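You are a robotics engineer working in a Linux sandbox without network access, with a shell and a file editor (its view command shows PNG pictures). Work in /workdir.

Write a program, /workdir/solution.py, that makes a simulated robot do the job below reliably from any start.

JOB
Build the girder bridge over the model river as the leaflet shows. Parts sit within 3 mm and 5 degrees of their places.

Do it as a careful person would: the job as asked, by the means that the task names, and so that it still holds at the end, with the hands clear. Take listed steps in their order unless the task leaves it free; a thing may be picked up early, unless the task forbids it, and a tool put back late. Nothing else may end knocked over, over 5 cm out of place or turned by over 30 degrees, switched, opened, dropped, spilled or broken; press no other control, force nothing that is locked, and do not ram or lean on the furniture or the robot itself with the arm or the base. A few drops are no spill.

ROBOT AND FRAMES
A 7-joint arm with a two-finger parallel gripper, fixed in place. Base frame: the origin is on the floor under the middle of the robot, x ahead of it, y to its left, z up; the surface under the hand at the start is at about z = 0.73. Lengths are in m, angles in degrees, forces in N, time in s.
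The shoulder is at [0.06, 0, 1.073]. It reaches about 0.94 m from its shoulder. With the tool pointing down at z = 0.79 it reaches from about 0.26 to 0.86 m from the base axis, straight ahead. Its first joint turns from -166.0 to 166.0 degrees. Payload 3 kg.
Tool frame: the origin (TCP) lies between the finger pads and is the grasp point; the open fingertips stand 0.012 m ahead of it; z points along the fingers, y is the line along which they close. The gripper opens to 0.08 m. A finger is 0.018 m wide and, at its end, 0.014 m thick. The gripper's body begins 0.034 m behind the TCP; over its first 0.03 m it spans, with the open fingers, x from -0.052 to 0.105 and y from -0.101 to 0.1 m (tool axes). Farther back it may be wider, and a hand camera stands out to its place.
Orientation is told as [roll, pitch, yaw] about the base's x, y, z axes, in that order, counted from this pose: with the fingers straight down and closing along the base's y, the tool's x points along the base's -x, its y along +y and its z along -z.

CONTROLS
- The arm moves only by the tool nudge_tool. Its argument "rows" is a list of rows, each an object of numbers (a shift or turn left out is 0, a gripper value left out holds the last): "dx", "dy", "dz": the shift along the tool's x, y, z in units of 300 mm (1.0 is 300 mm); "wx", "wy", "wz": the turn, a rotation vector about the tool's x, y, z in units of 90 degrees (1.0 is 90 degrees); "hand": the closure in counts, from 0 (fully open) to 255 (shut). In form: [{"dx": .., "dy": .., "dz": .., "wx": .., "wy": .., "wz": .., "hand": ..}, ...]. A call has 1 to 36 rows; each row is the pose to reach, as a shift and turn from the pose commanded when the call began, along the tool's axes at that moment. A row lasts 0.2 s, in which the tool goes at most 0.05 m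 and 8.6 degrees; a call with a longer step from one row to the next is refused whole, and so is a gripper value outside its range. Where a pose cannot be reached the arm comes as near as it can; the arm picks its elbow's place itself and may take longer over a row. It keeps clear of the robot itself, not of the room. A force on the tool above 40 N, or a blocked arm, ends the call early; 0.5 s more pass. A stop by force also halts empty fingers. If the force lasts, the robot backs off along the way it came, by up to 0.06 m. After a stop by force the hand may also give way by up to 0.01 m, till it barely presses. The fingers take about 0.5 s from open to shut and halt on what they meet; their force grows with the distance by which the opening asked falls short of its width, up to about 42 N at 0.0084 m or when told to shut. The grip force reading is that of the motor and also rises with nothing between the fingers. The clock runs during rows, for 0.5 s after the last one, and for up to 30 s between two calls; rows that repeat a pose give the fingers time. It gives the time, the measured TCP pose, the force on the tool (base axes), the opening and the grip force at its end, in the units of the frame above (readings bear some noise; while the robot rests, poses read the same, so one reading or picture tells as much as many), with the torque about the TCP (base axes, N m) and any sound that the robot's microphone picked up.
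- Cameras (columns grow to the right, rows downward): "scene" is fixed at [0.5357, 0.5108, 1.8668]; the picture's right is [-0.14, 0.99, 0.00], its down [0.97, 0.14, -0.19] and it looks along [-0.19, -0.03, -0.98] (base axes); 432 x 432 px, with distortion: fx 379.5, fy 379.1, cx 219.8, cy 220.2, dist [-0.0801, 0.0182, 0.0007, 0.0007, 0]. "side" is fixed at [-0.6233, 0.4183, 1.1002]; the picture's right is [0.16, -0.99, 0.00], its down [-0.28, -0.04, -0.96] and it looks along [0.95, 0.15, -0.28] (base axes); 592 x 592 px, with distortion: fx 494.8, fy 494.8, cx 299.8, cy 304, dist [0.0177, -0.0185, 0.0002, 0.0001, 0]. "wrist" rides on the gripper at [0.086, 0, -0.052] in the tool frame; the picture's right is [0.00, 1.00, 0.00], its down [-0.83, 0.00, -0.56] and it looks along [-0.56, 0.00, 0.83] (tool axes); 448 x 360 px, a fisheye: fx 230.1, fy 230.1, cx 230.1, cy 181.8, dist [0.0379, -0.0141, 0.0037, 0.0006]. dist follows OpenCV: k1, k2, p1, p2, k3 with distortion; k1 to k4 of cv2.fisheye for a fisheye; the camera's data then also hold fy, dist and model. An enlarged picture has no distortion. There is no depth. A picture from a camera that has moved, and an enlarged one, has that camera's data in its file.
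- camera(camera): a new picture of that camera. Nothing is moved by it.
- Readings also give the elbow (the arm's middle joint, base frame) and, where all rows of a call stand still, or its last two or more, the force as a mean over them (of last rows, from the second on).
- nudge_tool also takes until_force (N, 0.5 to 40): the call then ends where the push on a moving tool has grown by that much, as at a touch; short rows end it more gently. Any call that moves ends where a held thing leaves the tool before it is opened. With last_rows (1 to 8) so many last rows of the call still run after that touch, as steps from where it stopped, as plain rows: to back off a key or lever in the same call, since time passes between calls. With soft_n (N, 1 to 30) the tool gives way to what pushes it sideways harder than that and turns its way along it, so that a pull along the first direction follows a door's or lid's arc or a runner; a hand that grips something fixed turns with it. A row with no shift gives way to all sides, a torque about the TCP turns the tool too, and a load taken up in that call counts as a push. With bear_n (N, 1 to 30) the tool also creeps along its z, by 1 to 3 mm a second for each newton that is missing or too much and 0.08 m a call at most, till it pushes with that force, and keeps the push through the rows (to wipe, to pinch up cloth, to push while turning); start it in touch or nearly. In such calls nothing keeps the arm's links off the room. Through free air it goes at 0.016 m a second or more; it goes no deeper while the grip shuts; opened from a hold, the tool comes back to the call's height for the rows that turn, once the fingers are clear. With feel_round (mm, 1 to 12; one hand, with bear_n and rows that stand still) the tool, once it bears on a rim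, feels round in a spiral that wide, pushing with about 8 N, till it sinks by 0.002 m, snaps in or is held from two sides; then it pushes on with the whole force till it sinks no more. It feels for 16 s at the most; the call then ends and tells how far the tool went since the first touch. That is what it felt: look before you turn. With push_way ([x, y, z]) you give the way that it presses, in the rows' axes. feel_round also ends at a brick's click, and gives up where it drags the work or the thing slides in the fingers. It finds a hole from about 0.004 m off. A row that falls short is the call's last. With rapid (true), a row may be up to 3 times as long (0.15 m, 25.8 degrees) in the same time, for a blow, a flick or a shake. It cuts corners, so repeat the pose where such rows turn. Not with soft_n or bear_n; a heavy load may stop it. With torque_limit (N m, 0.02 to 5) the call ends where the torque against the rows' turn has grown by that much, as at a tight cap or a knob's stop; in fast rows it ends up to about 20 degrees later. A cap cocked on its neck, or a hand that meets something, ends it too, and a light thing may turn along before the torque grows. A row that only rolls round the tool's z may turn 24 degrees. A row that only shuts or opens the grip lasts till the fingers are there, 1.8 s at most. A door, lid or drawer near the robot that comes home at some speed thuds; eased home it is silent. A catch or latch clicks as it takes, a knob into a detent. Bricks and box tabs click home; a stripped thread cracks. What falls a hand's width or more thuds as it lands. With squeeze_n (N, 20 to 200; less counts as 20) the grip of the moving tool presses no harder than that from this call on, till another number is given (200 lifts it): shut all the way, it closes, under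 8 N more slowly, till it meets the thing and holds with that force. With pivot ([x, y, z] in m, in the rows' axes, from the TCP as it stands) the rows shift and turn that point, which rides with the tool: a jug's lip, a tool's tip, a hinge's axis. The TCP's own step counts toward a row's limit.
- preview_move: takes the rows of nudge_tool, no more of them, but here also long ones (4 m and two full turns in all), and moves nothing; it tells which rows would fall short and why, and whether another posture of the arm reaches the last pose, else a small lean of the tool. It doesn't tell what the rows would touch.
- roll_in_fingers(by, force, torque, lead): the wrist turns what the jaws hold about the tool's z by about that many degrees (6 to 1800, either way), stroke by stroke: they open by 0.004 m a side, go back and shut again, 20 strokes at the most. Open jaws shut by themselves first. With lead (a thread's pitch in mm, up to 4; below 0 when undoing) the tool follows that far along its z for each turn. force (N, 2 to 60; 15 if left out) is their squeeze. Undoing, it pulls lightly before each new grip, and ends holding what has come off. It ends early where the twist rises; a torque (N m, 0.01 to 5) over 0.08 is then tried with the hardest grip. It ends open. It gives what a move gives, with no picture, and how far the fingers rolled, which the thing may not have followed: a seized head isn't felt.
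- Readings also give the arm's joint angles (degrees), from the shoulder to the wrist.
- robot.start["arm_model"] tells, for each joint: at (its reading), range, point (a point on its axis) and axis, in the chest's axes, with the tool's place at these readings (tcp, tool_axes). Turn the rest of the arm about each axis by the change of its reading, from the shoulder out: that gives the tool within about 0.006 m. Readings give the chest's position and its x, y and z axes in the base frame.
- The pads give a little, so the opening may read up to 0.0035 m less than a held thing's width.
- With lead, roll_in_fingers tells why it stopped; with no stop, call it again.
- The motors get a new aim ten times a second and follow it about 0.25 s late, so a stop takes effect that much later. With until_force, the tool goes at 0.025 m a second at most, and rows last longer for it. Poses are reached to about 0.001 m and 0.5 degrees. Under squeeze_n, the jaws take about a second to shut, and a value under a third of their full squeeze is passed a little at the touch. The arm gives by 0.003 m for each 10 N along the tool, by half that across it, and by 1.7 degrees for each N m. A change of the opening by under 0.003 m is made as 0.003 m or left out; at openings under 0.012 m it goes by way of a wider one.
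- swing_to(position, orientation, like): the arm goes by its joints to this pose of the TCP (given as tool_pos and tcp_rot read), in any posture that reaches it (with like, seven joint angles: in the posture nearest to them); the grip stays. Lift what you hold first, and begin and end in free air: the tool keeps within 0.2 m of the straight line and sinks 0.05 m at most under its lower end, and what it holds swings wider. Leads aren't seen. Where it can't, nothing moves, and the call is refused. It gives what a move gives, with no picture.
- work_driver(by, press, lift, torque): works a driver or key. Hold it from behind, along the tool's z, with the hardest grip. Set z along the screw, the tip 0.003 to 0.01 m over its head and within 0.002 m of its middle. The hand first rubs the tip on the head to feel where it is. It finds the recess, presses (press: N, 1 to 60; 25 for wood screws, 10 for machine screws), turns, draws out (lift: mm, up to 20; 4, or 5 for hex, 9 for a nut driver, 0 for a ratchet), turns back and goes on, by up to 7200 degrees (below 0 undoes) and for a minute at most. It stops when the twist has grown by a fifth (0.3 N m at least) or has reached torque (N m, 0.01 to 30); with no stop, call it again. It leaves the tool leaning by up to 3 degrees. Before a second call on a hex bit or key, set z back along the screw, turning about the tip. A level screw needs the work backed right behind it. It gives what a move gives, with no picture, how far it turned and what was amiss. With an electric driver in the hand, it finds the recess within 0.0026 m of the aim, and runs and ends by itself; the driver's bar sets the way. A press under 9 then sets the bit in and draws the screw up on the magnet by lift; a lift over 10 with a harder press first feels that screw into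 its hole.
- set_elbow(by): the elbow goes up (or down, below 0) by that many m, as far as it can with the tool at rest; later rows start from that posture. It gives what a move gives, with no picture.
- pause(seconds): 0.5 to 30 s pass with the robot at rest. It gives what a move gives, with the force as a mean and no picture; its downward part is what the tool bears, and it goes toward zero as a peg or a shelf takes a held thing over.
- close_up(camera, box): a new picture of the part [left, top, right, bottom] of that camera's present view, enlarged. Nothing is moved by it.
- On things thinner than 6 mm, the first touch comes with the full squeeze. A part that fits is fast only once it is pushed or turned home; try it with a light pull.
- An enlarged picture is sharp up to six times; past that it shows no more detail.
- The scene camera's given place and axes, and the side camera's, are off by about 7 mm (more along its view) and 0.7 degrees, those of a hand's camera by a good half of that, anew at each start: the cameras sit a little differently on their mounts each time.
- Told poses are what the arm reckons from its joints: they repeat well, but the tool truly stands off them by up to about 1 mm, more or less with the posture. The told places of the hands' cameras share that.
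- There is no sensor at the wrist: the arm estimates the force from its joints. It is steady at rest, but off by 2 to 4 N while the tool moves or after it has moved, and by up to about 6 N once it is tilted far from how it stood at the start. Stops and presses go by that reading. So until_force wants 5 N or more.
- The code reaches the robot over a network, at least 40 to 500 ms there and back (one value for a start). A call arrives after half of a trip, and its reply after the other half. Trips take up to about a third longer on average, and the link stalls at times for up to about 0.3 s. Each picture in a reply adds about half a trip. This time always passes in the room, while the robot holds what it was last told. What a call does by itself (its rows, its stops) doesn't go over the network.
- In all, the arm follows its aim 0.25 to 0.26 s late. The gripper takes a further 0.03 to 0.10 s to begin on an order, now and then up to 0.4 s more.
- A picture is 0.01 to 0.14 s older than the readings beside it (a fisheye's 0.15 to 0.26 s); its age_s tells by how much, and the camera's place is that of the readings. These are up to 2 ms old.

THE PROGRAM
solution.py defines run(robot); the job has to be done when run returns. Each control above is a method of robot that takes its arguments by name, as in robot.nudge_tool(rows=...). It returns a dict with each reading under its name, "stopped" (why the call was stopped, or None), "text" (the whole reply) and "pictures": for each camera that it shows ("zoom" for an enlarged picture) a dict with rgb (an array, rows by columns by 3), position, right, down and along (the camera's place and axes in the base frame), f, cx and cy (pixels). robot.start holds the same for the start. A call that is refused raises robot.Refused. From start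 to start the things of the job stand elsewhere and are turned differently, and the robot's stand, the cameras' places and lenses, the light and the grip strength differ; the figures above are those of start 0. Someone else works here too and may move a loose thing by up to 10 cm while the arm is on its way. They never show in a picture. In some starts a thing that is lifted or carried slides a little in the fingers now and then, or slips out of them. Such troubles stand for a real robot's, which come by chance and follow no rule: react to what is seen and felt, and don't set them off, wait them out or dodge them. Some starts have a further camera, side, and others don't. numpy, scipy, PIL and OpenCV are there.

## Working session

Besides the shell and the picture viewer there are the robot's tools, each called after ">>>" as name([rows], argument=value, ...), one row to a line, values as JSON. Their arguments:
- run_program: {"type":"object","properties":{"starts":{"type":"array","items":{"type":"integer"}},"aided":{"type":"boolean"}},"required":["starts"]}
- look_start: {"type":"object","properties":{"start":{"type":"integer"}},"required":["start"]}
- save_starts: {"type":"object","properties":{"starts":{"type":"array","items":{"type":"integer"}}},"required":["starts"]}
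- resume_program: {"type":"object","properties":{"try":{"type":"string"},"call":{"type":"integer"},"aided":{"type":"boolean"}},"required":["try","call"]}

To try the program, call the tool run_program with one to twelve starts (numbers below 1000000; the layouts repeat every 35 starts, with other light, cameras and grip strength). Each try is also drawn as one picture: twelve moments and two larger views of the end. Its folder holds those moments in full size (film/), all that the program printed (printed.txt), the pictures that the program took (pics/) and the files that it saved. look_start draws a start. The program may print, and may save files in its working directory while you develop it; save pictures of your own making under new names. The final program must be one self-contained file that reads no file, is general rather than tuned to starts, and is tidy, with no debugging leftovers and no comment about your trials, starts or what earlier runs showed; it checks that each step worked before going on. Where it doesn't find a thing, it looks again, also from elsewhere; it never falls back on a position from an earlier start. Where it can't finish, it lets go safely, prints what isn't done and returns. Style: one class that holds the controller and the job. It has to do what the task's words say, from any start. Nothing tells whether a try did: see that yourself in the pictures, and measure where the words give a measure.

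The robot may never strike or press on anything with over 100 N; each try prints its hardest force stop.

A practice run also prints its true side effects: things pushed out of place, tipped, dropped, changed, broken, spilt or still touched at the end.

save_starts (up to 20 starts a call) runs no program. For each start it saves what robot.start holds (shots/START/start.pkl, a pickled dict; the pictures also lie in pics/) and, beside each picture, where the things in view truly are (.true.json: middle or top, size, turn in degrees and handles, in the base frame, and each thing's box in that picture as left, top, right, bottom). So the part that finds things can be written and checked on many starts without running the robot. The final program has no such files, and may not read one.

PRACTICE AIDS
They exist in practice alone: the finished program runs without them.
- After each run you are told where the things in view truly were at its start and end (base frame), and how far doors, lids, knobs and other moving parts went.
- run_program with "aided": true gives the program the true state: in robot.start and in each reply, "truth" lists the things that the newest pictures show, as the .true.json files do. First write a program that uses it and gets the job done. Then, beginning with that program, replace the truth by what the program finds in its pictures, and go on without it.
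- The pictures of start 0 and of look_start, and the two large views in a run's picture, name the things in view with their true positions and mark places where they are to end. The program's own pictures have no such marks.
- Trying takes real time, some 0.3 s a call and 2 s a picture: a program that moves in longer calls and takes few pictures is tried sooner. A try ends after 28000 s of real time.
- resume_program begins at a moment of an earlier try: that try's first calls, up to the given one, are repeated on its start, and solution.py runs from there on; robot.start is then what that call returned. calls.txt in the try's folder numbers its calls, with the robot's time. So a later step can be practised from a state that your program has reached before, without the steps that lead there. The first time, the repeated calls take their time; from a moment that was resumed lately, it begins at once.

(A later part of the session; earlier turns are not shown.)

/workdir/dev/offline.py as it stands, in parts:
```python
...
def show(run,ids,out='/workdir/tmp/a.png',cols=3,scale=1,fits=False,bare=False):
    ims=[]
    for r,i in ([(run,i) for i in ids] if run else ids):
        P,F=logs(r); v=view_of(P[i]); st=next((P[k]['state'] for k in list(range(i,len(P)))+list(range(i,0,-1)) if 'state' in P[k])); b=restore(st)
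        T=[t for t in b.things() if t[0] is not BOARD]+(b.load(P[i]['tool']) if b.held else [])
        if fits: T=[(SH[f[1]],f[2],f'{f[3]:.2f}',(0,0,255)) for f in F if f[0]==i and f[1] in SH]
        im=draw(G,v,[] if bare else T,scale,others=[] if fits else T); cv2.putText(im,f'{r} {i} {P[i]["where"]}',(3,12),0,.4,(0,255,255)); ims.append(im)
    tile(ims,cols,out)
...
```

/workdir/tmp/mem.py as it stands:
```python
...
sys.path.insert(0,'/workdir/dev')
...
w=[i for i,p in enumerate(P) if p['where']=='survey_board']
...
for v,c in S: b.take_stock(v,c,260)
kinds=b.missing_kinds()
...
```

```bash
cd /workdir && sed -n 420,900p src/e_main.py
```

```text
        """How far a part is from the place of this step, as a share of what is allowed; nan if the place isn't seen."""
        expected = self.base @ step.place
        others = [thing for thing in self.bridge() if gap(thing[1], expected)[0] > 1]
        slips = [(0, 0, 0), (0, 4, 0), (0, 4, 2.5), (0, 4, -2.5)] + [(x, 2, 0) for x in (6, -6, 12, -12, 18, -18)]
        starts = [expected @ shift(x, 0, z) @ turn(Y, pitch) for x, z, pitch in slips]
        result = best_fit(step.shape, starts, views, (2, 2, 2, 2, 2, 2), axes=expected, others=others)
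        if result.count < 60:
            return np.nan
        if result.match < (0.3 if result.colour > 0.3 else 0.5):
            return np.inf
        errors = apply(result.pose, step.shape.vertices) - apply(expected, step.shape.vertices)
        return max(np.linalg.norm(errors, axis=2).max() / 4.2, np.linalg.norm(errors.mean((0, 1))) / 2.8,
                   abs(self.sway(views)) / 2.2 if step is STEPS[-1] else 0)

    def judge(self, step, views):
        """The misfit of a step's part. Where it seems only a little amiss, a close look decides."""
        misfit = self.misfit(step, views)
        if 1 < misfit < 2.5:
            tools = [self.base @ step.place @ half @ frame(Z * step.shape.high, TOOL_DOWN) for half in HALF_TURNS]
            views = self.look_closely(min(tools, key=lambda tool: strain(tool) + gap(tool, self.tool)[1] / 90))
            self.check_base(views)
            misfit = self.misfit(step, views)
        return misfit

    def inspect(self, views):
        """Checks the base and the parts that nothing covers; those that don't sit right are to be built in again."""
        if not self.check_base(views):
            self.base = self.find_base(self.overlook(self.base[:3, 3], 600))
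            self.check_base(views)
        uppermost = max(self.built, key=lambda step: step.place[2, 3], default=None)
        for step in self.built:
            if (step.shape is uppermost.shape or step.shape is TRACK) and self.judge(step, views) > 1:
                self.built = without(self.built, step)
        self.pending = [step for step in STEPS if all(step is not done for done in self.built)]
        if self.pending and self.judge(self.pending[0], views) < 1:
            self.built.append(self.pending.pop(0))

    # ------------------------------------------------------------ planning

    def plans(self, part, goals, options, extras=0):
        """Grasps, out of these options, that take a part from where it lies to one of the goals; the best first."""
        if not goals or not options:
            return []
        around, elsewhere = self.obstacles(), self.obstacles(part)
        grasp_costs, widths, poses = options
        picks, drops = part.pose @ poses, np.array(goals)[:, None] @ poses
        turning = abs(twist_of(picks) - twist_of(self.tool)) + abs(twist_of(picks) - twist_of(drops))
        tried = sum(abs(tools - tool)[..., :3, :].dot([40, 40, 40, 1]).sum(-1) < radius
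                    for tools in (picks, drops) for tool, radius in self.dead_ends)
        at_pick, at_drop = (np.maximum(strain(tools), strain(backed(tools, 55))) for tools in (picks, drops))
        costs = grasp_costs + 3 * tried + at_pick + at_drop + turning / 600 + np.reshape(extras, (-1, 1))
        slack = shift(z=0.4 if part.shape is TRACK else 0)

        @cache
        def fingers_room(k):
            between_jaws = picks[k, None, :3, 3], picks[k, None, :3, :3], np.array([[PAD_HALF, widths[k] / 2, 10]])
            if clearance(between_jaws, elsewhere)[0] < -1:
                return -np.inf, None
            return max((min(room(make_hand(widths[k] + 2 * side), [picks[k], backed(picks[k], 30)], around), 0) - loss,
                        widths[k] + 2 * side) for side, loss in ((7, 0), (3.5, 0.3)) if widths[k] + 2 * side <= 80)

        plans, limit, tries = [], 25 + np.min(extras) / 2, 0
        for index in np.argsort(costs, axis=None):
            goal, k = divmod(index, len(poses))
            if costs[goal, k] > limit or tries > 800:
                break
            spare, opening = fingers_room(k)
            if spare > -3:
                drop, tries = slack @ drops[goal, k], tries + 1
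                tight = min(room(make_hand(widths[k] + 6), [drop, backed(drop, 30)], elsewhere), 0)
                if tight > -3:
                    plans.append(Record(cost=costs[goal, k] - spare - tight, part=part, goal=goals[goal], step=None,
                                        rough=False, grasp=poses[k], width=widths[k], opening=opening))
                    limit = min(limit, plans[-1].cost + 0.7)
        return sorted(plans, key=lambda plan: plan.cost)

    def berths(self, part, attitudes):
        """Free places, on the boards or between them, where a part can rest with one of these rolls and pitches."""
        shape, obstacles = part.shape, self.obstacles(part)
        if shape.name in HOLDERS and attitudes == [(0, 0)]:
            poses = [holder @ half for holder in self.holders(shape) for half in HALF_TURNS]
            return [pose for pose in poses if all(gap(pose, other.pose)[0] > 20 for other in self.loose)]
        post = make_solid([block(25, 25, (3, 100))])
        spots = [board @ shift(x, y, 8) for board in self.boards for x in (-70, 0, 70) for y in (-100, -50, 0)]
        spots.sort(key=lambda spot: gap(spot, part.pose)[0] / 20 + np.linalg.norm(spot[:3, 3] - SHOULDER) / 10
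                   - clearance(boxes_of([(post, spot)]), obstacles, 80).min())
        if len(self.boards) == 2:
            spots.insert(0, frame(np.mean([apply(board, -115 * Y) for board in self.boards], axis=0)))
        rests = [resting(shape, *attitude, 0.4) for attitude in attitudes]
        poses = (spot @ turn(Z, angle) @ rest for spot in spots for angle in range(0, 360, 30) for rest in rests)

        def fit_for_it(pose):
            # A long, thin part that stands on its end may topple, and must then still come to lie on a board.
            if slender(shape) and abs(pose[2, 0]) > 0.9:
                toppled = apply(pose, shape.middle + np.outer((1, -1), 140 * Y))
                on_boards = [(abs(apply(inv(board), toppled))[:, :2] < 165).all(1) for board in self.boards]
                if not np.any(on_boards, axis=0).all() or np.linalg.norm(toppled - SHOULDER, axis=1).max() > 800:
                    return False
            return clearance(boxes_of([(shape, shift(z=12) @ pose)]), obstacles).min() > 11

        return list(islice(filter(fit_for_it, poses), 36 * len(rests)))

    def plans_by_berth(self, part, goals, roll):
        """Grasps that put a part down where it can be taken to a goal: upright, or on its end if it has fallen."""
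        berths = self.berths(part, [(0, 90), (0, -90)] if roll else [(0, 0)])
        lying, upright, onward = part.pose, grasps(part.shape, 0), []
        for part.pose in berths:
            onward.append(min((plan.cost for plan in self.plans(part, goals, upright)), default=np.inf))
        part.pose = lying
        return self.plans(part, berths, grasps(part.shape, roll), np.add(onward, 3))

    def plans_to_clear(self, part):
        """Grasps that merely take a part, as it lies, to a free place: any one, so that a second try differs."""
        roll, plans = roll_of(part.pose), []
        berths = self.berths(part, [(roll, 0)])
        extras = 10 + self.chance.random(len(berths))
        for angle in range(int(round(roll / 15)) * 15 - 30, int(round(roll / 15)) * 15 + 31, 15):
            plans += self.plans(part, berths, grasps(part.shape, angle), extras + abs(angle - roll) / 15)
        for plan in plans:
            plan.rough = True
        return plans

    def transfers(self, part, step):
        """Plans for the next transfer of a part on its way into the bridge; the best first."""
        goals = [self.base @ step.place @ half for half in HALF_TURNS]
        roll = 0 if abs(part.pose[2, 0]) > 0.9 else 90 * round(roll_of(part.pose) / 90)
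        plans = [] if roll else self.plans(part, goals, grasps(part.shape, 0))
        for plan in plans:
            plan.step = step
        if all(plan.cost > 8 for plan in plans):
            plans += self.plans_by_berth(part, goals, roll)
        if all(plan.cost > 18 for plan in plans) and (not plans or settled(part.shape, part.pose) is None):
            plans += self.plans_to_clear(part)
        return sorted(plans, key=lambda plan: plan.cost + 8 * plan.rough)

    def plan_for(self, part, step):
        """The best transfer of a part that the arm can make, or None."""
        for _ in range(6):
            plans = self.transfers(part, step)
            for plan in plans[:4]:
                pick, drop = part.pose @ plan.grasp, plan.goal @ plan.grasp
                way = [backed(pick, 55), pick, raised(pick, 100), raised(drop, 50), drop, backed(drop, 55)]
                if self.reachable(way):
                    return plan
                self.dead_ends.append((drop if self.reachable(way[:3]) else pick, 45))
            if not plans:
                break
        return None

    # ------------------------------------------------------------ handling

    def locate(self, part, views):
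        """Corrects a loose part's pose from close pictures; tells whether it is still there."""
        shape, others = part.shape, self.things(part)
        steps = [(0, 0), (0, 3), (0, -3)] + [(x, 0) for x in (4.5, -4.5, 9, -9, 18, -18)]
        best = best_fit(shape, [part.pose @ shift(*step) for step in steps], views, LYING, others=others)
        if (slender(shape) and best.match < 0.6) or (shape is PIER and best.pose[2, 2] < 0.7):
            # From afar, it is easily taken for one that lies the other way round.
            rival = best_fit(shape, [swung(shape, best.pose, 180 * X)], views, LYING, (2, 4), others=others)
            best = rival if rival.merit > (1.3 if slender(shape) else 1) * abs(best.merit) else best
        latest = fit(shape, best.pose, views[-1:], UNMOVED, 0.5, others=others)
        if best.count < 100 or best.match < (0.35 if best.colour > 0.3 else 0.55) or latest.match < 0.33:
            return False
        part.pose, level = best.pose, settled(shape, best.pose)
        if level is not None:
            result = fit(shape, level, views, (5, 5, 0.3, 0.1, 0.1, 5), 1.5, others=others)
            if result.support > 0.9 * best.support:
                part.pose = result.pose
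        return True

    def approach(self, step):
        """Brings the open hand over a part for this step; gives the plan for it."""
        parts = sorted((part for part in self.loose if part.shape is step.shape),
                       key=lambda part: gap(part.pose, self.base @ step.place)[0] / 2000 - part.pose[2, 2])
        for part in parts:
            self.focus = part.pose
            for _ in range(4):
                plan, expected = self.plan_for(part, step), part.pose
                if plan is None:
                    break
                if not self.locate(part, self.look_closely(expected @ plan.grasp, plan.opening)):
                    self.dead_ends.append((expected @ plan.grasp, 20))
                    raise RuntimeError(f'the {part.shape.name} is not where it was')
                if max(gap(expected, part.pose)) < 4:
                    return plan
        raise RuntimeError(f'there is no way to grip the {step.shape.name}')

    def pick(self, plan):
        part = plan.part
        tool = part.pose @ plan.grasp
        self.go(blend(self.tool, backed(tool, 45)))
        self.dead_ends.append((tool, 20))
        if self.feel_to(tool) > 2.5:
            raise RuntimeError(f'the fingers met something beside the {part.shape.name}')
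        self.follow([self.tool] * 2, 0, squeeze_n=40)
        if self.opening < 2.5 or not (plan.rough or -4 < self.opening - plan.width < 2.5):
            raise RuntimeError(f'the fingers did not close on the {part.shape.name}')
        self.dead_ends.pop()
        self.loose, pose = without(self.loose, part), inv(self.tool) @ part.pose
        self.held = Record(shape=part.shape, pose=pose if plan.rough else squared(pose, plan.grasp), rough=plan.rough,
                           grip=plan.grasp[:3, 3], origin=part.pose)
        self.go(blend(self.tool, raised(self.tool, 22), 8))

    def check_hold(self, view):
        """Measures how the held part sits in the fingers, where it may have slid; tells whether it could."""
        held = self.held
        if held.shape is RAILING and abs(held.pose[1, 1]) > 0.99:
            # From above, a railing's bars show only how it lies sideways; a slide shows on the face of its end.
            pose = fit(RAILING, self.tool @ held.pose, [view], (0.01, 1, 0.01, 0.4, 0.01, 0.4), 1.2, self.tool).pose
            hold, near_end = inv(self.tool) @ pose, RAILING.middle + X * RAILING.high * np.sign(held.pose[0, 0])
            view = self.magnify(apply(pose, near_end))
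            best = fit_held(RAILING_ENDS, hold, self.tool, [view])
        else:
            best = fit_held(held.shape, held.pose, self.tool, [view])
        if best.match < 0.42:
            return False
        # The jaws centre what they hold, which shows where their middle truly is.
        aside = shift(y=apply(inv(self.tool) @ best.pose, held.grip)[1] * (abs(held.pose[1, 1]) > 0.99))
        self.tool, self.offset = self.tool @ aside, self.offset @ aside
        self.camera_on_hand = inv(aside) @ self.camera_on_hand
        held.pose = inv(self.tool) @ best.pose
        return True

    def let_go(self):
        """Opens the fingers as wide as there is room for, and draws them back."""
        obstacles, self.held, away = self.obstacles(), None, backed(self.tool, 55)
        openings = [min(round(self.opening) + play, 80) for play in (7, 12, 20)]
        opening = max(openings, key=lambda width: min(room(make_hand(width), [self.tool], obstacles), 0) + width / 50)
        self.follow([self.tool] * 2, opening)
        self.go(blend(self.tool, away, 14))

    def straighten(self):
        """With a seated railing in the fingers, pushes the deck back over the piers if the girders lean."""
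        for _ in range(3):
            views = [self.photograph(NEAR)]
            sway = self.sway(views) if self.check_base(views) else 0
            if abs(sway) < 1.5:
                break
            aside = frame(sway * self.base[:3, 1])
            self.follow([aside @ self.tool] * 2)
            self.base = aside @ self.base

    def build_in(self, step, goal):
        """Lowers the held part into its place, lets go, and checks that it sits right."""
        place, self.focus = inv(self.base) @ goal, goal

        def aim(height):
            return shift(z=height) @ self.base @ place @ inv(self.held.pose)

        def measure():
            view = self.photograph(NEAR)
            if not self.check_hold(view):
                raise RuntimeError(f'the {step.shape.name} cannot be made out in the fingers')
            return self.check_base([view])

        def seated():
            if self.tool[2, 3] - aim(0)[2, 3] < 2.1:
                return True
            measure()
            distance, angle = gap(self.tool @ self.held.pose, self.base @ place)
            return distance < 3.6 and angle < 1.5

        def feel_round():
            self.follow([self.tool] * 3, bear_n=9, feel_round=2, push_way=(-self.tool[2, :3]).tolist())
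            return seated()

        self.travel(aim(step.depth + 10))
        if not measure():
            raise RuntimeError('the base is not where it was')
        for attempt in range(4):
            for _ in range(3):
                self.feel_to(aim(step.depth + 4))
                measure()
                distance, angle = gap(self.tool, aim(step.depth + 4))
                if distance < 1.5 and angle < 0.7:
                    break
            self.follow([aim(step.depth + 2)] * 2)
            self.feel_to(aim(0.6))
            if seated() or (attempt and feel_round()):
                break
            self.go(blend(self.tool, shift(z=step.depth + 2) @ self.tool, 8))
        else:
            raise RuntimeError(f'the {step.shape.name} does not go home')
        if step.shape is TRACK:
            # The fingertips have come down on the girders, and would drag them over as they open.
            self.follow([shift(z=1.6) @ self.tool] * 2)
        elif step.shape is RAILING:
            self.straighten()
        tool = self.tool
        self.let_go()
        self.built.append(self.pending.pop(0))
        views = [self.photograph(NEAR), self.look_aside(tool)]
        if not (self.check_base(views) and self.judge(step, views) < 1):
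            raise RuntimeError(f'the {step.shape.name} does not seem to sit right')

    def set_down(self, goal):
        """Puts the held part down on a board: by sight as far as it shows, then by touch."""
        self.focus = goal
        self.travel(goal @ inv(self.held.pose))
        for height in (18, 6):
            seen = not self.held.rough and self.check_hold(self.photograph(NEAR))
            tool = goal @ inv(self.held.pose)
            self.feel_to(shift(z=height) @ tool)
        self.feel_to(shift(z=-4 if seen else -12) @ tool)
        part = Record(shape=self.held.shape, pose=self.tool @ self.held.pose, score=0.5, merit=0.1)
        self.let_go()
        self.loose.append(part)
        return seen

    def free_hand(self):
        """Puts down what the hand holds, opens it and takes it up, clear of everything."""
        if self.held:
            self.follow(blend(self.tool, raised(self.tool, 15), 8))
            part = Record(shape=self.held.shape, pose=self.tool @ self.held.pose)
            berths = self.berths(part, [(90 * round(roll_of(part.pose) / 90), 0)])
            plans = self.plans(part, berths, [np.zeros(1), [self.opening], inv(self.held.pose)[None]])
            self.set_down(plans[0].goal if plans else self.held.origin)
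        elif self.opening > 2.5:
            self.follow([self.tool] * 2, self.opening + 7)
        self.follow(blend(self.tool, self.above(self.tool, TABLE + 170), 20))
        if strain(self.tool) > 1:
            self.follow(blend(self.tool, frame(0.2 * (SHOULDER - self.tool[:3, 3])) @ self.tool))

    def recover(self, thorough):
        """After a mishap: frees the hand and looks at the place where it happened, if need be at all the rest too."""
        mishap, holding = self.focus, self.held is not None
        self.free_hand()
        for pose in self.boards * thorough + [self.focus] * holding + [mishap]:
            self.rescan(pose[:3, 3], 200)

    def advance(self):
        """Takes the next part one transfer nearer to its place."""
        step = self.pending[0]
        if not any(part.shape is step.shape for part in self.loose):
            return self.search(step.shape)
        plan = self.approach(step)
        self.pick(plan)
        if plan.step:
            self.build_in(step, plan.goal)
        elif not self.set_down(plan.goal):
            self.rescan(plan.goal[:3, 3], 200)
        if not self.pending:
            self.inspect(self.look_twice(self.base[:3, 3], 340))

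    def build(self):
        amiss, troubles = False, []
        for _ in range(6 * len(STEPS)):
            try:
                if amiss:
                    self.recover(thorough=troubles.count(len(self.built)) % 3 == 0)
                else:
                    self.advance()
                amiss = False
            except (RuntimeError, self.robot.Refused) as trouble:
                amiss = True
                troubles.append(len(self.built))
                print(f'Trouble: {trouble}.')
            if len(troubles) > MOST_TROUBLES or not (self.pending or amiss):
                break

    def run(self):
        for stage in (lambda: (self.survey(), self.build()), self.free_hand):
            try:
                stage()
            except (RuntimeError, self.robot.Refused) as trouble:
                print(f'Stopped: {trouble}.')
        print('Not built in: ' + ', '.join(step.shape.name for step in self.pending) if self.pending
              else 'The bridge is built.')


def run(robot):
    BridgeBuilder(robot).run()
```

```bash
cd /workdir && cat dev/offline.py dev/footer.py dev/surv.py dev/L.sh dev/sum.py dev/err.py tmp/mem.py; ls runs | tail -30
```

```text
import sys; sys.path.insert(0,'/workdir/dev')
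from vis import *; from truth import truth
G=load(); globals().update({k:v for k,v in G.items() if not k.startswith('__')})
NAMES={'stone pier':(PIER,90),'pier cap':(CAP,90),'cross beam':(BEAM,90),'plate girder':(GIRDER,0),'bridge railing':(RAILING,0),'track deck':(TRACK,0),'river base':(BASE,0)}
def true_pose(t):
    """approximate: tilt direction unknown"""
    sh,dy=NAMES[t['name']]; c=np.array(t['centre'])*1000
    up=Y if t['tilt']>60 else Z
    p=shift(*c[:2])@turn(Z,t['yaw']+dy)@resting(sh,90*up[1],0,0)
    p[2,3]+=c[2]-apply(p,sh.middle)[2]
    return sh,p
class Fake:
    Refused=ValueError
    def __init__(s,i): s.start=pickle.load(open(f'/workdir/shots/{i}/start.pkl','rb'))
def world(i):
    b=BridgeBuilder(Fake(i)); T=truth(i); b.reachable=lambda tools:True
    for t in T:
        if t['name']=='river base': b.base=levelled(true_pose(t)[1])
        elif t['name'] in NAMES:
            sh,p=true_pose(t); b.loose.append(Record(shape=sh,pose=p,tilt=t['tilt'],score=.7))
            if sh is GIRDER: b.boards.append(board_under(p))
        elif 'leaflet' in t['name']:
            b.room_things.append((LEAFLET,shift(*np.array(t['centre'])*1000)@turn(Z,t['yaw'])@shift(0,-96.5,-133)@LEAFLET_LEAN))
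    r=min(b.boards,key=lambda p:heading(p[:3,3]-SHOULDER))
    s=np.sign(r[:3,0]@(r[:3,3]-b.base[:3,3]))
    b.room_things.append((WALL,r@turn(Z,-90*s)@shift(0,288,0)))
    return b
def ps(p):
    return f'{p[:3,3].round(1)}{Rotation.from_matrix(p[:3,:3]).as_euler("xyz",degrees=True).round(0)}'
SH={s.name:s for s in (BASE,PIER,CAP,GIRDER,BEAM,TRACK,RAILING,BOARD,LEAFLET)}; SH['wall']=WALL
def logs(run): return pickle.load(open(f'/workdir/runs/{run}/log.pkl','rb'))
def restore(st):
    b=BridgeBuilder(Fake(0)); b.reachable=lambda t:True; b.base=st['base']; b.boards=st['boards']; b.tool=st['tool']; b.mount=st['mount']
    b.loose=[Record(shape=SH[n],pose=p,score=.5) for n,p in st['loose']]; b.built=[s for s in STEPS if any(n==s.shape.name and np.allclose(p,s.place) for n,p in st['built'])]
    b.pending=[s for s in STEPS if not any(s is t for t in b.built)]
    b.room_things+=[(SH[n],p) for n,p in st['room']]
    if st['held']: b.held=Record(shape=SH[st['held'][0]],pose=st['held'][1])
    return b
def view_of(P):
    pic=P['pic'] if P['pic']['rgb'].ndim==3 else dict(P['pic'],rgb=cv2.imdecode(P['pic']['rgb'],1))
    v=make_view(pic,P['mount']); v.hand=[(make_hand(P['width'],False),P['tool'])] if P['call']>1 else []; return v
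def show(run,ids,out='/workdir/tmp/a.png',cols=3,scale=1,fits=False,bare=False):
    ims=[]
    for r,i in ([(run,i) for i in ids] if run else ids):
        P,F=logs(r); v=view_of(P[i]); st=next((P[k]['state'] for k in list(range(i,len(P)))+list(range(i,0,-1)) if 'state' in P[k])); b=restore(st)
        T=[t for t in b.things() if t[0] is not BOARD]+(b.load(P[i]['tool']) if b.held else [])
        if fits: T=[(SH[f[1]],f[2],f'{f[3]:.2f}',(0,0,255)) for f in F if f[0]==i and f[1] in SH]
        im=draw(G,v,[] if bare else T,scale,others=[] if fits else T); cv2.putText(im,f'{r} {i} {P[i]["where"]}',(3,12),0,.4,(0,255,255)); ims.append(im)
    tile(ims,cols,out)
if __name__=='__main__':
  for i in map(int,sys.argv[1:]) if sys.argv[1:] else range(35):
    b=world(i); out=[]; t0=time.time()
    for step in STEPS:
        for n in range(4):
            c=[p for p in b.loose if p.shape is step.shape]
            if not c: out.append('none'); b.built.append(step); break
            part=max(c,key=lambda part: part.pose[2, 2] - gap(part.pose, b.base @ step.place)[0] / 2000)
            plan=b.plan_for(part,step)
            if not plan: out.append(f'FAIL:{step.shape.name}'); b.loose=[p for p in b.loose if p is not part]; b.built.append(step); break
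            b.tool=plan.goal@plan.grasp
            pitch=np.degrees(np.arccos(-b.tool[2,2]))
            out.append(f'{step.shape.name[:2]}{"" if plan.step else "S"}:{plan.cost:.1f}'+(f'/p{pitch:.0f}' if pitch>1 else ''))
            if plan.step: b.loose=[p for p in b.loose if p is not part]; b.built.append(step); break
            part.pose=plan.goal
    print(i,' '.join(out),f'{time.time()-t0:.0f}s',flush=True)


# ======== development logging ========
import pickle as _pk, time as _tm, sys as _sys, traceback as _tb
np.set_printoptions(suppress=True, linewidth=200, formatter={'float': lambda v: f'{v:.1f}'.replace('-0.0', '0.0').removesuffix('.0')})
_LOG = open('log.txt', 'w', buffering=1); _PICS = []; _FITS = []; _T0 = _tm.time()
def _say(*a): print(f'[{_tm.time()-_T0:5.0f}]', *a, file=_LOG)
_mv = make_view
def make_view(picture, *a):
    v = _mv(picture, *a); v.id = len(_PICS) - 1; return v
def _ps(p):
    e = Rotation.from_matrix(p[:3, :3]).as_euler('xyz', degrees=True); return f'{p[:3,3].round(1)}{e.round(1)}'
class _Proxy:
    def __init__(s, r): s._r = r; s.start = r.start; s.Refused = r.Refused; s.n = 0; s.b = None
    def __getattr__(s, name):
        f = getattr(s._r, name)
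        def call(**kw):
            r = f(**kw); s.n += 1
            if name == 'close_up':
                b = s.b
                _PICS.append(dict(pic=dict(r['pictures']['zoom'], rgb=cv2.imencode('.png', r['pictures']['zoom']['rgb'])[1]), call=s.n, truth=r.get('truth'), tool=camera_of(r['pictures']['zoom']) @ inv(b.camera_on_hand), width=b.opening, mount=b.mount.copy(), where=_sys._getframe(2).f_code.co_name, t=_tm.time()-_T0))
                _say(f'  #{s.n} pic {len(_PICS)-1} creep', step_of(inv(b.tool) @ _PICS[-1]['tool']) if kw['camera'] == 'wrist' else '')
            elif name == 'preview_move':
                if r.get('would fall short'): _say(f'  #{s.n} preview', r['text'][:300].replace('\n', ' '))
            else:
                M = frame(np.multiply(r['tool_pos'], 1000), Rotation.from_euler('xyz', r['tcp_rot'], degrees=True).as_matrix() @ TOOL_DOWN)
                if 'rows' not in kw: s.C = M
                else: s.C = s.C @ pose_of(np.array([kw['rows'][-1].get(k, 0) for k in ('dx', 'dy', 'dz', 'wx', 'wy', 'wz')]) * ([300] * 3 + [90] * 3))
                e = step_of(inv(s.C) @ M)
                if r['stopped']: s.C = M
                _say(f"  #{s.n} {name[:5]} {len(kw.get('rows', []))} {[k[:5] for k in kw if k != 'rows']} t={r['t']}", M[:3, 3].round(1), r['tcp_rot'], 'e', e.round(1), 'F', np.round(r['wrist_force']), 'w', round(r['width'] * 1000, 1), 'q', np.round(r['joint angles'][1:]), (r['stopped'] or '')[:70])
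            return r
        return call
def _state(b):
    return dict(base=None if b.base is None else b.base.copy(), boards=[p.copy() for p in b.boards], loose=[(p.shape.name, p.pose.copy()) for p in b.loose], built=[(s.shape.name, s.place) for s in b.built],
                held=b.held and (b.held.shape.name, b.held.pose.copy()), tool=b.tool.copy(), mount=b.mount.copy(), room=[(getattr(s, 'name', 'wall'), p) for s, p in b.room_things[1:]])
_fit = fit
def fit(shape, pose, views, *a, **k):
    r = _fit(shape, pose, views, *a, **k)
    _FITS.append((views[-1].id, shape.name, r.pose, r.match, r.count, r.support, pose)); return r
_BEST = [None]; _bf = best_fit; _fh = fit_held
def fit_held(shape, hold, tool, views):
    r = _fh(shape, hold, tool, views); _BEST[0] = (0, shape.name, r.pose, r.match, r.count, r.support, tool @ hold); return r
def best_fit(shape, starts, *a, **k):
    r = _bf(shape, starts, *a, **k); _BEST[0] = (0, shape.name, r.pose, r.match, r.count, r.merit, starts[0]); _BEST.append(_BEST[0]); return r
def _wrap(name):
    f = getattr(BridgeBuilder, name)
    def g(b, *a, **k):
        before = [(p.shape.name, p.pose) for p in b.loose]; n = len(_FITS); held = b.held and b.held.pose.copy(); base = None if b.base is None else b.base.copy()
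        if name in ('search', 'set_down', 'recover', 'rescan', 'untangle'): _say('==', name, len(b.built))
        del _BEST[1:]
        if name == 'advance': _say('== complete', b.pending[0].shape.name, len(b.built))
        try:
            r = f(b, *a, **k)
        except Exception as e:
            if not getattr(e, 'seen', 0): e.seen = 1; _say('!!', name, e, [round(float(x[3]), 2) for x in _FITS[n:]][:8])
            raise
        finally:
            if _PICS and name in ('locate', 'check_base', 'check_hold', 'misfit', 'survey_board', 'calibrate', 'take_stock'): _PICS[-1]['state'] = _state(b)
        F = _FITS[n:]
        if name == 'advance': _FITS.clear()
        pass; best = _BEST[0] if F else None
        if name == 'check_hold': _say('  hold', step_of(b.held.pose @ inv(held)), f'm={best[3]:.2f}/{best[5]:.2f} n={best[4]}')
        if name == 'check_base': _say('  base', step_of(inv(base) @ b.base), f'm={max(x[3] for x in F):.2f}')
        if name in ('locate', 'misfit') and best:
            for best in _BEST[1:]: _say(' ', name, best[1], round(float(r), 2), step_of(inv(best[6]) @ best[2]), _ps(best[2]), f'm={best[3]:.2f}/{best[5]:.2f} n={best[4]}')
        if name == 'plan_for' and r: _say('  plan', f'{r.cost:.2f}', 'grasp', _ps(r.grasp), 'open', r.opening, 'direct' if r.step else 'clear' if r.rough else 'berth')
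        if name == 'calibrate': _say('  mount', step_of(b.mount), _ps(b.base), f'm={F[-1][3]:.2f}')
        if name in ('survey', 'rescan'):
            for p in b.loose:
                if name == 'survey' or not any(n == p.shape.name and gap(q, p.pose)[0] < 4 for n, q in before): _say('  loose', p.shape.name, _ps(p.pose), round(getattr(p, 'score', 0), 2))
            if name == 'rescan':
                for t in _PICS[-1]['truth'] or []:
                    key = t['name'].split()[-1]
                    if key in ('pier', 'cap', 'girder', 'beam', 'railing', 'deck') and not any(np.linalg.norm(apply(q, s.middle) - np.multiply(t['centre'], 1000)) < 5 for s, q in b.things()): _say('  ?? UNKNOWN', key, t['centre'], t['yaw'], t['tilt'])
            for s, p in (b.room_things[1:] + [(BOARD, p) for p in b.boards]) * (name == 'survey'): _say('  fixed', getattr(s, 'name', 'wall'), _ps(p))
        return r
    setattr(BridgeBuilder, name, g)
for _n in ('untangle', 'advance', 'search', 'rescan', 'set_down', 'recover', 'check_hold', 'check_base', 'locate', 'misfit', 'plan_for', 'calibrate', 'survey', 'survey_board', 'take_stock', 'approach', 'pick', 'build_in', 'go'): _wrap(_n)
def run(robot):
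    p = _Proxy(robot); b = p.b = BridgeBuilder(p); p.C = b.tool.copy()
    try:
        _DEV(b) if '_DEV' in globals() else b.run()
    except Exception:
        _say(_tb.format_exc()); print(_tb.format_exc()[-600:])
    finally:
        _pk.dump((_PICS, []), open('log.pkl', 'wb')); _say('end')
_rec = BridgeBuilder.recover; _NREC = {}
def _recover(b, **k):
    n = len(b.built); _NREC[n] = _NREC.get(n, 0) + 1
    if _NREC[n] > 5: raise KeyError('dev abort: too many troubles on one step')
    return _rec(b, **k)
BridgeBuilder.recover = _recover
_lg = BridgeBuilder.let_go
def _let_go(b):
    held = b.held; pose = b.tool @ held.pose; _lg(b)
    if slender(held.shape) and abs(pose[2, 0]) > 0.9 and _PICS[-1]['truth']:
        b.photograph(NEAR)
        _say('  STOOD?', held.shape.name, f'believed tilt {np.degrees(np.arcsin(pose[2, 1])):.1f}', apply(pose, held.shape.middle), [(t['centre'], t['tilt']) for t in _PICS[-1]['truth'] if held.shape.name in t['name']])
BridgeBuilder.let_go = _let_go
"""replays the survey's stock taking on logged pictures: surv.py [logged] runs..."""
import sys,glob; sys.path.insert(0,'/workdir/dev')
from offline import *
logged=sys.argv[1]=='logged'
for run in sys.argv[1+logged:]:
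    try: P,_=logs(run)
    except Exception: continue
    w=[i for i,p in enumerate(P) if p['where']=='survey_board']
    if len(w)!=2 or not P[w[0]]['truth'] or 'state' not in P[w[1]]: continue
    b=restore(P[w[1]]['state']); t0=time.time()
    if not logged:
        b.loose=[]; S=[([view_of(P[i-2]),view_of(P[i-1])],apply(b.boards[k],np.array([0,-30,0]))) for k,i in enumerate(w)]
        for v,c in S: b.take_stock(v,c,260)
        kinds=b.missing_kinds()
        for v,c in S: b.take_stock(v,c,260,kinds,EVERYDAY_RESTS)
    T={tuple(t['centre']):t for i in w for k in (0,1,2) for t in P[i-k]['truth'] if t['name'] in NAMES and t['name']!='river base'}
    out=[]
    for c,t in T.items():
        d=min([np.linalg.norm(apply(p.pose,p.shape.middle)-np.multiply(c,1000)) for p in b.loose if p.shape is NAMES[t['name']][0]]+[99])
        if d>4: out.append(f"{t['name'].split()[1]}:{min(d,99):.0f}/t{t['tilt']}")
    print(run,len(T),len(b.loose),' '.join(out),'' if logged else f'{time.time()-t0:.0f}s',flush=True)
#!/bin/bash
# L.sh run from,to : compact log
sed -n "$2p" runs/$1/log.txt | sed 's/ creep.*//; s/ e \[[^]]*\]//; s/ q3 [-0-9]*//; s/the force on the tool c.*/touch/' | cut -c9-170 | awk '/ pic /{printf "<%s>",$3; next} {print}'
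import sys,glob,re
for d in sorted(glob.glob(f'/workdir/runs/{sys.argv[1]}*'),key=lambda d:int(d.split('start')[-1])):
    L=open(d+'/log.txt').read().split('\n'); cur=''
    print('##',d.split('/')[-1],'layout',int(d.split('start')[-1])%35,L[-2][:8], open(d+'/printed.txt').read().strip().split('\n')[-1][:70])
    n=0
    for i,l in enumerate(L):
        if '== complete' in l: cur=l.split('complete ')[1]
        if '!!' in l or 'Error' in l:
            n+=1
            if n<=int(sys.argv[2] if sys.argv[2:] else 4): print(f'   {i+1} [{cur}]',re.sub(r'np.float64|; the commanded.*one','',l[8:])[:150])
    if n>4: print('   ...',n)
"""errors of the finished bridge against the base, from the last truth"""
import sys,glob,pickle,numpy as np
NOM={'stone pier':[(x,0) for x in(-85,85)],'pier cap':[(x,0) for x in(-85,85)],'plate girder':[(0,y) for y in(-30,30)],'cross beam':[(x,0) for x in(-96,-32,32,96)],'track deck':[(0,0)],'bridge railing':[(0,y) for y in(-45,45)]}
for pat in sys.argv[1:]:
  for f in sorted(glob.glob(f'/workdir/runs/{pat}*/log.pkl')):
    P=pickle.load(open(f,'rb'))[0]; T=P[-1]['truth']
    if not T or not any(t['name']=='river base' for t in T): continue
    B=next(t for t in T if t['name']=='river base'); c=np.array(B['centre'][:2])*1000; a=np.radians(B['yaw'])
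    R=np.array([[np.cos(a),np.sin(a)],[-np.sin(a),np.cos(a)]]); out={}
    for t in T:
        if t['name'] in NOM:
            p=R@(np.array(t['centre'][:2])*1000-c); e=min((p-n for n in NOM[t['name']]),key=np.linalg.norm); out.setdefault(t['name'].split()[1][:3],[]).append(e)
    if max(np.linalg.norm(e) for v in out.values() for e in v)>10: continue
    print(f[14:26],' '.join(f'{k}'+''.join(f'({e[0]:.0f},{e[1]:.0f})' for e in v).replace('-0','0') for k,v in out.items()),f'max {max(np.linalg.norm(e) for v in out.values() for e in v):.1f}')
import resource,sys,pickle,time
import numpy as np; mem('np')
import cv2; mem('cv2')
from scipy.spatial.transform import Rotation; mem('scipy')
sys.path.insert(0,'/workdir/dev')
from offline import *; mem('module')
P,_=logs('028_start330'); mem('log')
w=[i for i,p in enumerate(P) if p['where']=='survey_board']
b=restore(P[w[1]]['state']); b.loose=[]
v=view_of(P[0]); b.find_leaflet(v); b.find_base(v); mem('scene')
v2=view_of(P[1]); b.find_leaflet(v2); b.find_base(v2); detect([v2], GIRDER, [shift(z=TABLE + 8)], b.base[:3, 3], 600, 4, 6, LYING); mem('overview')
S=[([view_of(P[i-2]),view_of(P[i-1])],apply(b.boards[k],np.array([0,-30,0]))) for k,i in enumerate(w)]; mem('views')
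for v,c in S: b.take_stock(v,c,260)
kinds=b.missing_kinds()
for v,c in S: b.take_stock(v,c,260,kinds,EVERYDAY_RESTS); mem('stock')
del S,v,v2; mem('del')
b=restore(P[-1]['state']); V=[view_of(P[-2]),view_of(P[-1])]; t=time.time(); b.check_base(V); print(time.time()-t); mem('check_base')
b.take_stock(V,b.base[:3,3],200,[RAILING],PERCHED_RESTS); mem('perched')
025_start275
026_start250
027_start280
027_start283
027_start289
027_start301
027_start304
027_start307
027_start311
027_start314
028_start283
028_start301
028_start322
028_start326
028_start330
028_start333
028_start342
028_start349
029_start351
029_start352
029_start354
029_start355
029_start356
029_start358
029_start360
029_start362
029_start363
029_start364
029_start366
029_start367
```

```bash
cd /workdir && ls runs/029_start351 runs/029_start351/pics | head -60; head -70 runs/029_start351/log.txt; ls shots | head -80 | tr '\n' ' '
```

```text
runs/029_start351:
calls.txt
film
film.png
log.pkl
log.txt
pics
printed.txt
solution.py

runs/029_start351/pics:
000_scene.json
000_scene.png
000_side.json
000_side.png
000_wrist.json
000_wrist.png
001_zoom.json
001_zoom.png
003_zoom.json
003_zoom.png
006_zoom.json
006_zoom.png
009_zoom.json
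009_zoom.png
013_zoom.json
013_zoom.png
016_zoom.json
016_zoom.png
020_zoom.json
020_zoom.png
024_zoom.json
024_zoom.png
025_zoom.json
025_zoom.png
029_zoom.json
029_zoom.png
032_zoom.json
032_zoom.png
033_zoom.json
033_zoom.png
037_zoom.json
037_zoom.png
040_zoom.json
040_zoom.png
045_zoom.json
045_zoom.png
048_zoom.json
048_zoom.png
055_zoom.json
055_zoom.png
057_zoom.json
057_zoom.png
067_zoom.json
067_zoom.png
069_zoom.json
069_zoom.png
075_zoom.json
075_zoom.png
079_zoom.json
[    1]   #1 pic 0 creep 
[   11]   #2 nudge 11 [] t=4.6 [357.5 297.9 1073.5] [0.1, 8.2, 45.2] e [-0.2 -0.1 -0.4 -0.1 0.2 -0.2] F [0 1 -1] w 79.9 q [-17 -3 135 -1 70 1] 
[   12]   #3 pic 1 creep [0.1 -0.1 -0.2 0 0 0.1]
[   18]   #4 nudge 9 [] t=8.0 [425 433.5 1072.5] [0.2, 7.9, 49.7] e [0.1 -0.1 0.5 -0.3 0.1 0.1] F [0 2 -1] w 79.9 q [8 0 107 0 73 0] 
[   21]   #5 pic 2 creep [0.1 -0.1 0 -0.1 0 0]
[   28]   #7 nudge 11 [] t=11.8 [454.6 450 923.2] [-0.3, 5.7, 0.3] e [-0.1 0 -0.1 0.1 -0.1 -0.2] F [0 1 -1] w 79.9 q [21 -5 112 8 51 42] 
[   30]   #8 pic 3 creep [0.2 0.6 0.2 0.1 0.1 0]
[   36]   #10 nudge 18 [] t=16.4 [435 536.1 900.1] [0.0, 30.7, 94.5] e [0.7 0.6 -0.3 0.1 -0.2 -0.2] F [-1 -1 2] w 79.9 q [46 6 73 -20 88 -28] 
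[   38]   #11 pic 4 creep [-0.1 -0.7 -0.4 0 -0.1 0]
[   46]   #13 nudge 17 [] t=20.8 [442 447.8 922.8] [0.2, 1.0, -175.5] e [0 0 -0.2 0 0 -0.1] F [-2 0 0] w 79.9 q [19 24 119 -12 44 -126] 
[   48]   #14 pic 5 creep [0.3 0 0.3 0.1 -0.1 0]
[   48]   mount [-1.2 0.3 -5 -0.2 -0.3 -0.4] [441.2 447.1 730.3][0.1 0.1 41.8] m=0.72
[   59]   #16 nudge 19 [] t=26.2 [195.4 553.6 1049.2] [-0.2, -1.0, 76.1] e [0.6 -0.6 0 0 -0.1 0.1] F [0 1 -1] w 79.9 q [5 29 116 -3 58 2] 
[   61]   #17 pic 6 creep [-0.7 0.2 0 -0.1 0.1 -0.1]
[   67]   #19 nudge 13 [] t=29.7 [269.2 633.3 1050.3] [-0.2, 21.1, 16.5] e [-0.2 -0.8 -0.1 0.1 0 -0.2] F [1 0 -2] w 79.9 q [33 22 76 5 86 54] 
[   68]   #20 pic 7 creep [0.4 0.3 0.1 0.1 0 0]
[   71]   #21 pic 8 creep [0 0 0 0 0 0]
[   81]   #23 nudge 22 [] t=35.7 [579.7 175.5 1049.7] [0.2, -1.0, 18.5] e [-0.3 0 0 -0.2 0 -0.1] F [0 3 0] w 79.9 q [1 2 121 0 57 0] 
[   83]   #24 pic 9 creep [-0.4 0.2 0 0 0.1 0.1]
[   88]   #26 nudge 9 [] t=38.5 [701.2 183.9 1050.2] [-0.2, 21.1, -11.4] e [-0.1 0.1 0.4 0.1 0.1 0] F [-1 2 1] w 79.9 q [38 -4 64 11 97 23] 
[   89]   #27 pic 10 creep [0.4 0 -0.3 0 0 -0.1]
[   92]   #28 pic 11 creep [-0.1 0 -0.1 0 0 0]
[  730] == rescan 0
[  740]   #30 nudge 24 [] t=44.9 [201.4 576.9 994.8] [-0.1, -1.2, 76.0] e [0.2 0.4 -0.4 0 -0.1 0.1] F [-1 0 0] w 79.9 q [13 27 115 -8 52 5] 
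[  742]   #31 pic 12 creep [0 -0.9 0.2 -0.1 0 0.1]
[  747]   #33 nudge 9 [] t=48.6 [252.5 660.8 990] [-0.1, 21.0, 46.6] e [0.3 0.1 0.2 0.1 0 -0.1] F [-1 2 -1] w 79.9 q [46 20 62 -4 93 30] 
[  749]   #34 pic 13 creep [0 0.5 -0.1 0 0 -0.1]
[  764]   ?? UNKNOWN cap [0.141, 0.592, 0.746] -46.0 0
[  764]   ?? UNKNOWN cap [0.609, 0.128, 0.746] -48.0 0
[  764] == rescan 0
[  795]   #36 nudge 23 [] t=69.8 [601.8 182.8 994] [0.1, -0.9, 18.7] e [0.4 0.1 0.6 -0.1 0.1 -0.2] F [-2 2 0] w 79.9 q [8 1 120 0 51 0] 
[  798]   #37 pic 14 creep [-0.3 0.1 0.1 0.1 0 0]
[  803]   #39 nudge 8 [] t=73.3 [699.8 215.7 990.3] [0.0, 20.9, 18.4] e [-0.2 0.1 0.9 -0.2 0 0.1] F [0 2 1] w 79.9 q [43 -2 64 1 94 0] 
[  805]   #40 pic 15 creep [0.5 0.2 -0.3 0 -0.1 0]
[  819]   loose cap [608.8 127.9 738.5][-2.1 0.1 41.9] 0.27
[  819]   ?? UNKNOWN cap [0.141, 0.592, 0.746] -46.0 0
[  819]   loose girder [314.9 721.1 738][0.5 0.1 -45.5] 1.01
[  819]   loose cross beam [155 745 736.7][-2.9 7.7 113.8] 0.76
[  819]   loose girder [748.9 293.1 738][0.4 -0.2 -48.2] 1.0
[  819]   loose pier [631.6 39.9 738.8][-0.1 0.1 80.5] 0.73
[  819]   loose cross beam [527.5 251.3 738.4][0.2 -0.1 -80.3] 0.75
[  819]   loose track [669.3 221.1 738.1][-0.2 0 132] 0.75
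[  819]   loose cross beam [248.8 527.6 737.2][-0.3 -0.4 71.4] 0.72
[  819]   loose cross beam [457.8 212.8 737.2][5.1 6.7 166.3] 0.81
[  819]   loose pier [216.6 665.8 737.7][2.3 -0.6 45.7] 0.61
[  819]   loose cap [608.8 127.9 738.5][-2.1 0.1 41.9] 0.27
[  819]   loose railing [717.7 264.7 738.6][-0.2 -0.1 -48.1] 0.67
[  819]   loose railing [284.6 691.5 738.3][-0.5 0.2 -45.6] 0.73
[  819]   fixed leaflet [615.2 590.7 737.8][59.9 0.1 -45.7]
[  819]   fixed board [231.4 639.6 729.5][0 0 -45.6]
[  819]   fixed board [662.3 215.2 729.3][0 0 -48]
[  819] == complete pier 0
[  837]   plan 0.24 grasp [0 0 37.6][180 0 180] open 46.2 direct
[  847]   #43 nudge 24 [] t=94.4 [211.9 666.4 858.5] [-25.0, 1.0, 44.9] e [0.1 -0.9 -0.2 -0.1 0.1 -0.1] F [2 -2 -1] w 45.9 q [49 11 76 -28 75 50] 
[  850]   #44 nudge 3 [] t=96.1 [189.8 689.7 851] [-25.8, -0.7, 45.8] e [0.9 0.1 -0.1 -0.1 -0.2 -0.1] F [0 1 0] w 45.9 q [53 10 69 -29 77 51] 
[  852]   #45 pic 16 creep [-0.4 -0.6 0.4 0 0 -0.1]
[  856]   #46 nudge 8 [] t=98.9 [218.3 663.2 829.9] [2.1, -0.2, 45.7] e [0.4 0.5 0.1 0.1 0.2 -0.2] F [-1 1 0] w 45.9 q [43 20 96 -18 43 41] 
[  857]   #47 pic 17 creep [0.1 0.4 -0.4 0 0 0]
[  857]   locate pier 1.0 [-1.2 -2.1 1.6 -2.6 0.6 -0.2] [217.3 663.4 739.2][-0.4 0.1 45.4] m=0.69/0.20 n=390
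[  860]   #48 nudge 2 [] t=100.7 [218.1 663.1 821.6] [-0.1, -0.3, 45.2] e [0.2 -0.6 -0.5 0.1 -0.1 0.1] F [-1 1 0] w 45.9 q [44 19 95 -19 44 42] 
[  865]   #49 nudge 5 ['until'] t=103.6 [216 664.4 775.7] [0.1, 0.0, 45.6] e [0.4 0.8 -0.1 0 -0.2 0] F [-1 1 1] w 45.9 q [49 18 93 -20 41 43] 
[  871]   #50 nudge 2 ['squee'] t=105.5 [216.2 664 775.9] [0.1, 0.0, 45.6] e [0.6 0.4 -0.3 0 -0.2 0] F [-2 1 1] w 31.8 q [49 18 93 -20 41 43] 
[  876]   #51 nudge 4 [] t=107.2 [216.4 663.8 797.7] [0.1, 0.0, 45.6] e [0.7 0.1 -0.1 0 -0.2 0] F [0 0 0] w 31.8 q [46 18 94 -19 43 42] 
[  889]   #52 nudge 17 [] t=111.7 [379.1 390.6 812.7] [0.3, -0.2, 131.9] e [0.1 -0.1 0.3 0.1 -0.1 -0.1] F [1 0 -2] w 31.8 q [26 35 134 -32 28 -59] 
[  893]   #53 set_e 0 ['by'] t=112.9 [378.6 390.9 813.1] [0.3, -0.2, 131.9] e [0 0 0 0 0 0] F [-2 1 -1] w 31.8 q [24 27 135 -24 26 -64] 
[  897]   #54 pic 18 creep [0.8 -0.6 0.3 0 0 0]
[  897]   hold [-0.5 0 -0.2 0.2 0 -0.3] m=0.70/0.30 n=328
[  897]   base [-0.1 -0.1 0.4 0 -0.1 0.1] m=0.68
[  903]   #55 nudge 2 ['until'] t=116.0 [378.6 389.9 795.7] [0.3, -0.2, 131.9] e [0.5 -0.1 0 -0.1 -0.2 -0.3] F [-2 1 -2] w 31.8 q [26 24 134 -26 24 -63] 
[  905]   #56 pic 19 creep [-0.4 0.2 0 0 0 0]
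0 1 10 11 12 13 14 15 16 17 18 19 2 20 21 22 23 24 25 26 27 28 29 3 30 31 32 33 34 4 5 6 7 8 9 
```

```bash
cd /workdir && python -c "
import sys; sys.path.insert(0,'dev')
from offline import *
show('029_start351',[0,1,6,9,10,11],bare=True)
"
```

```text
(no output)
```

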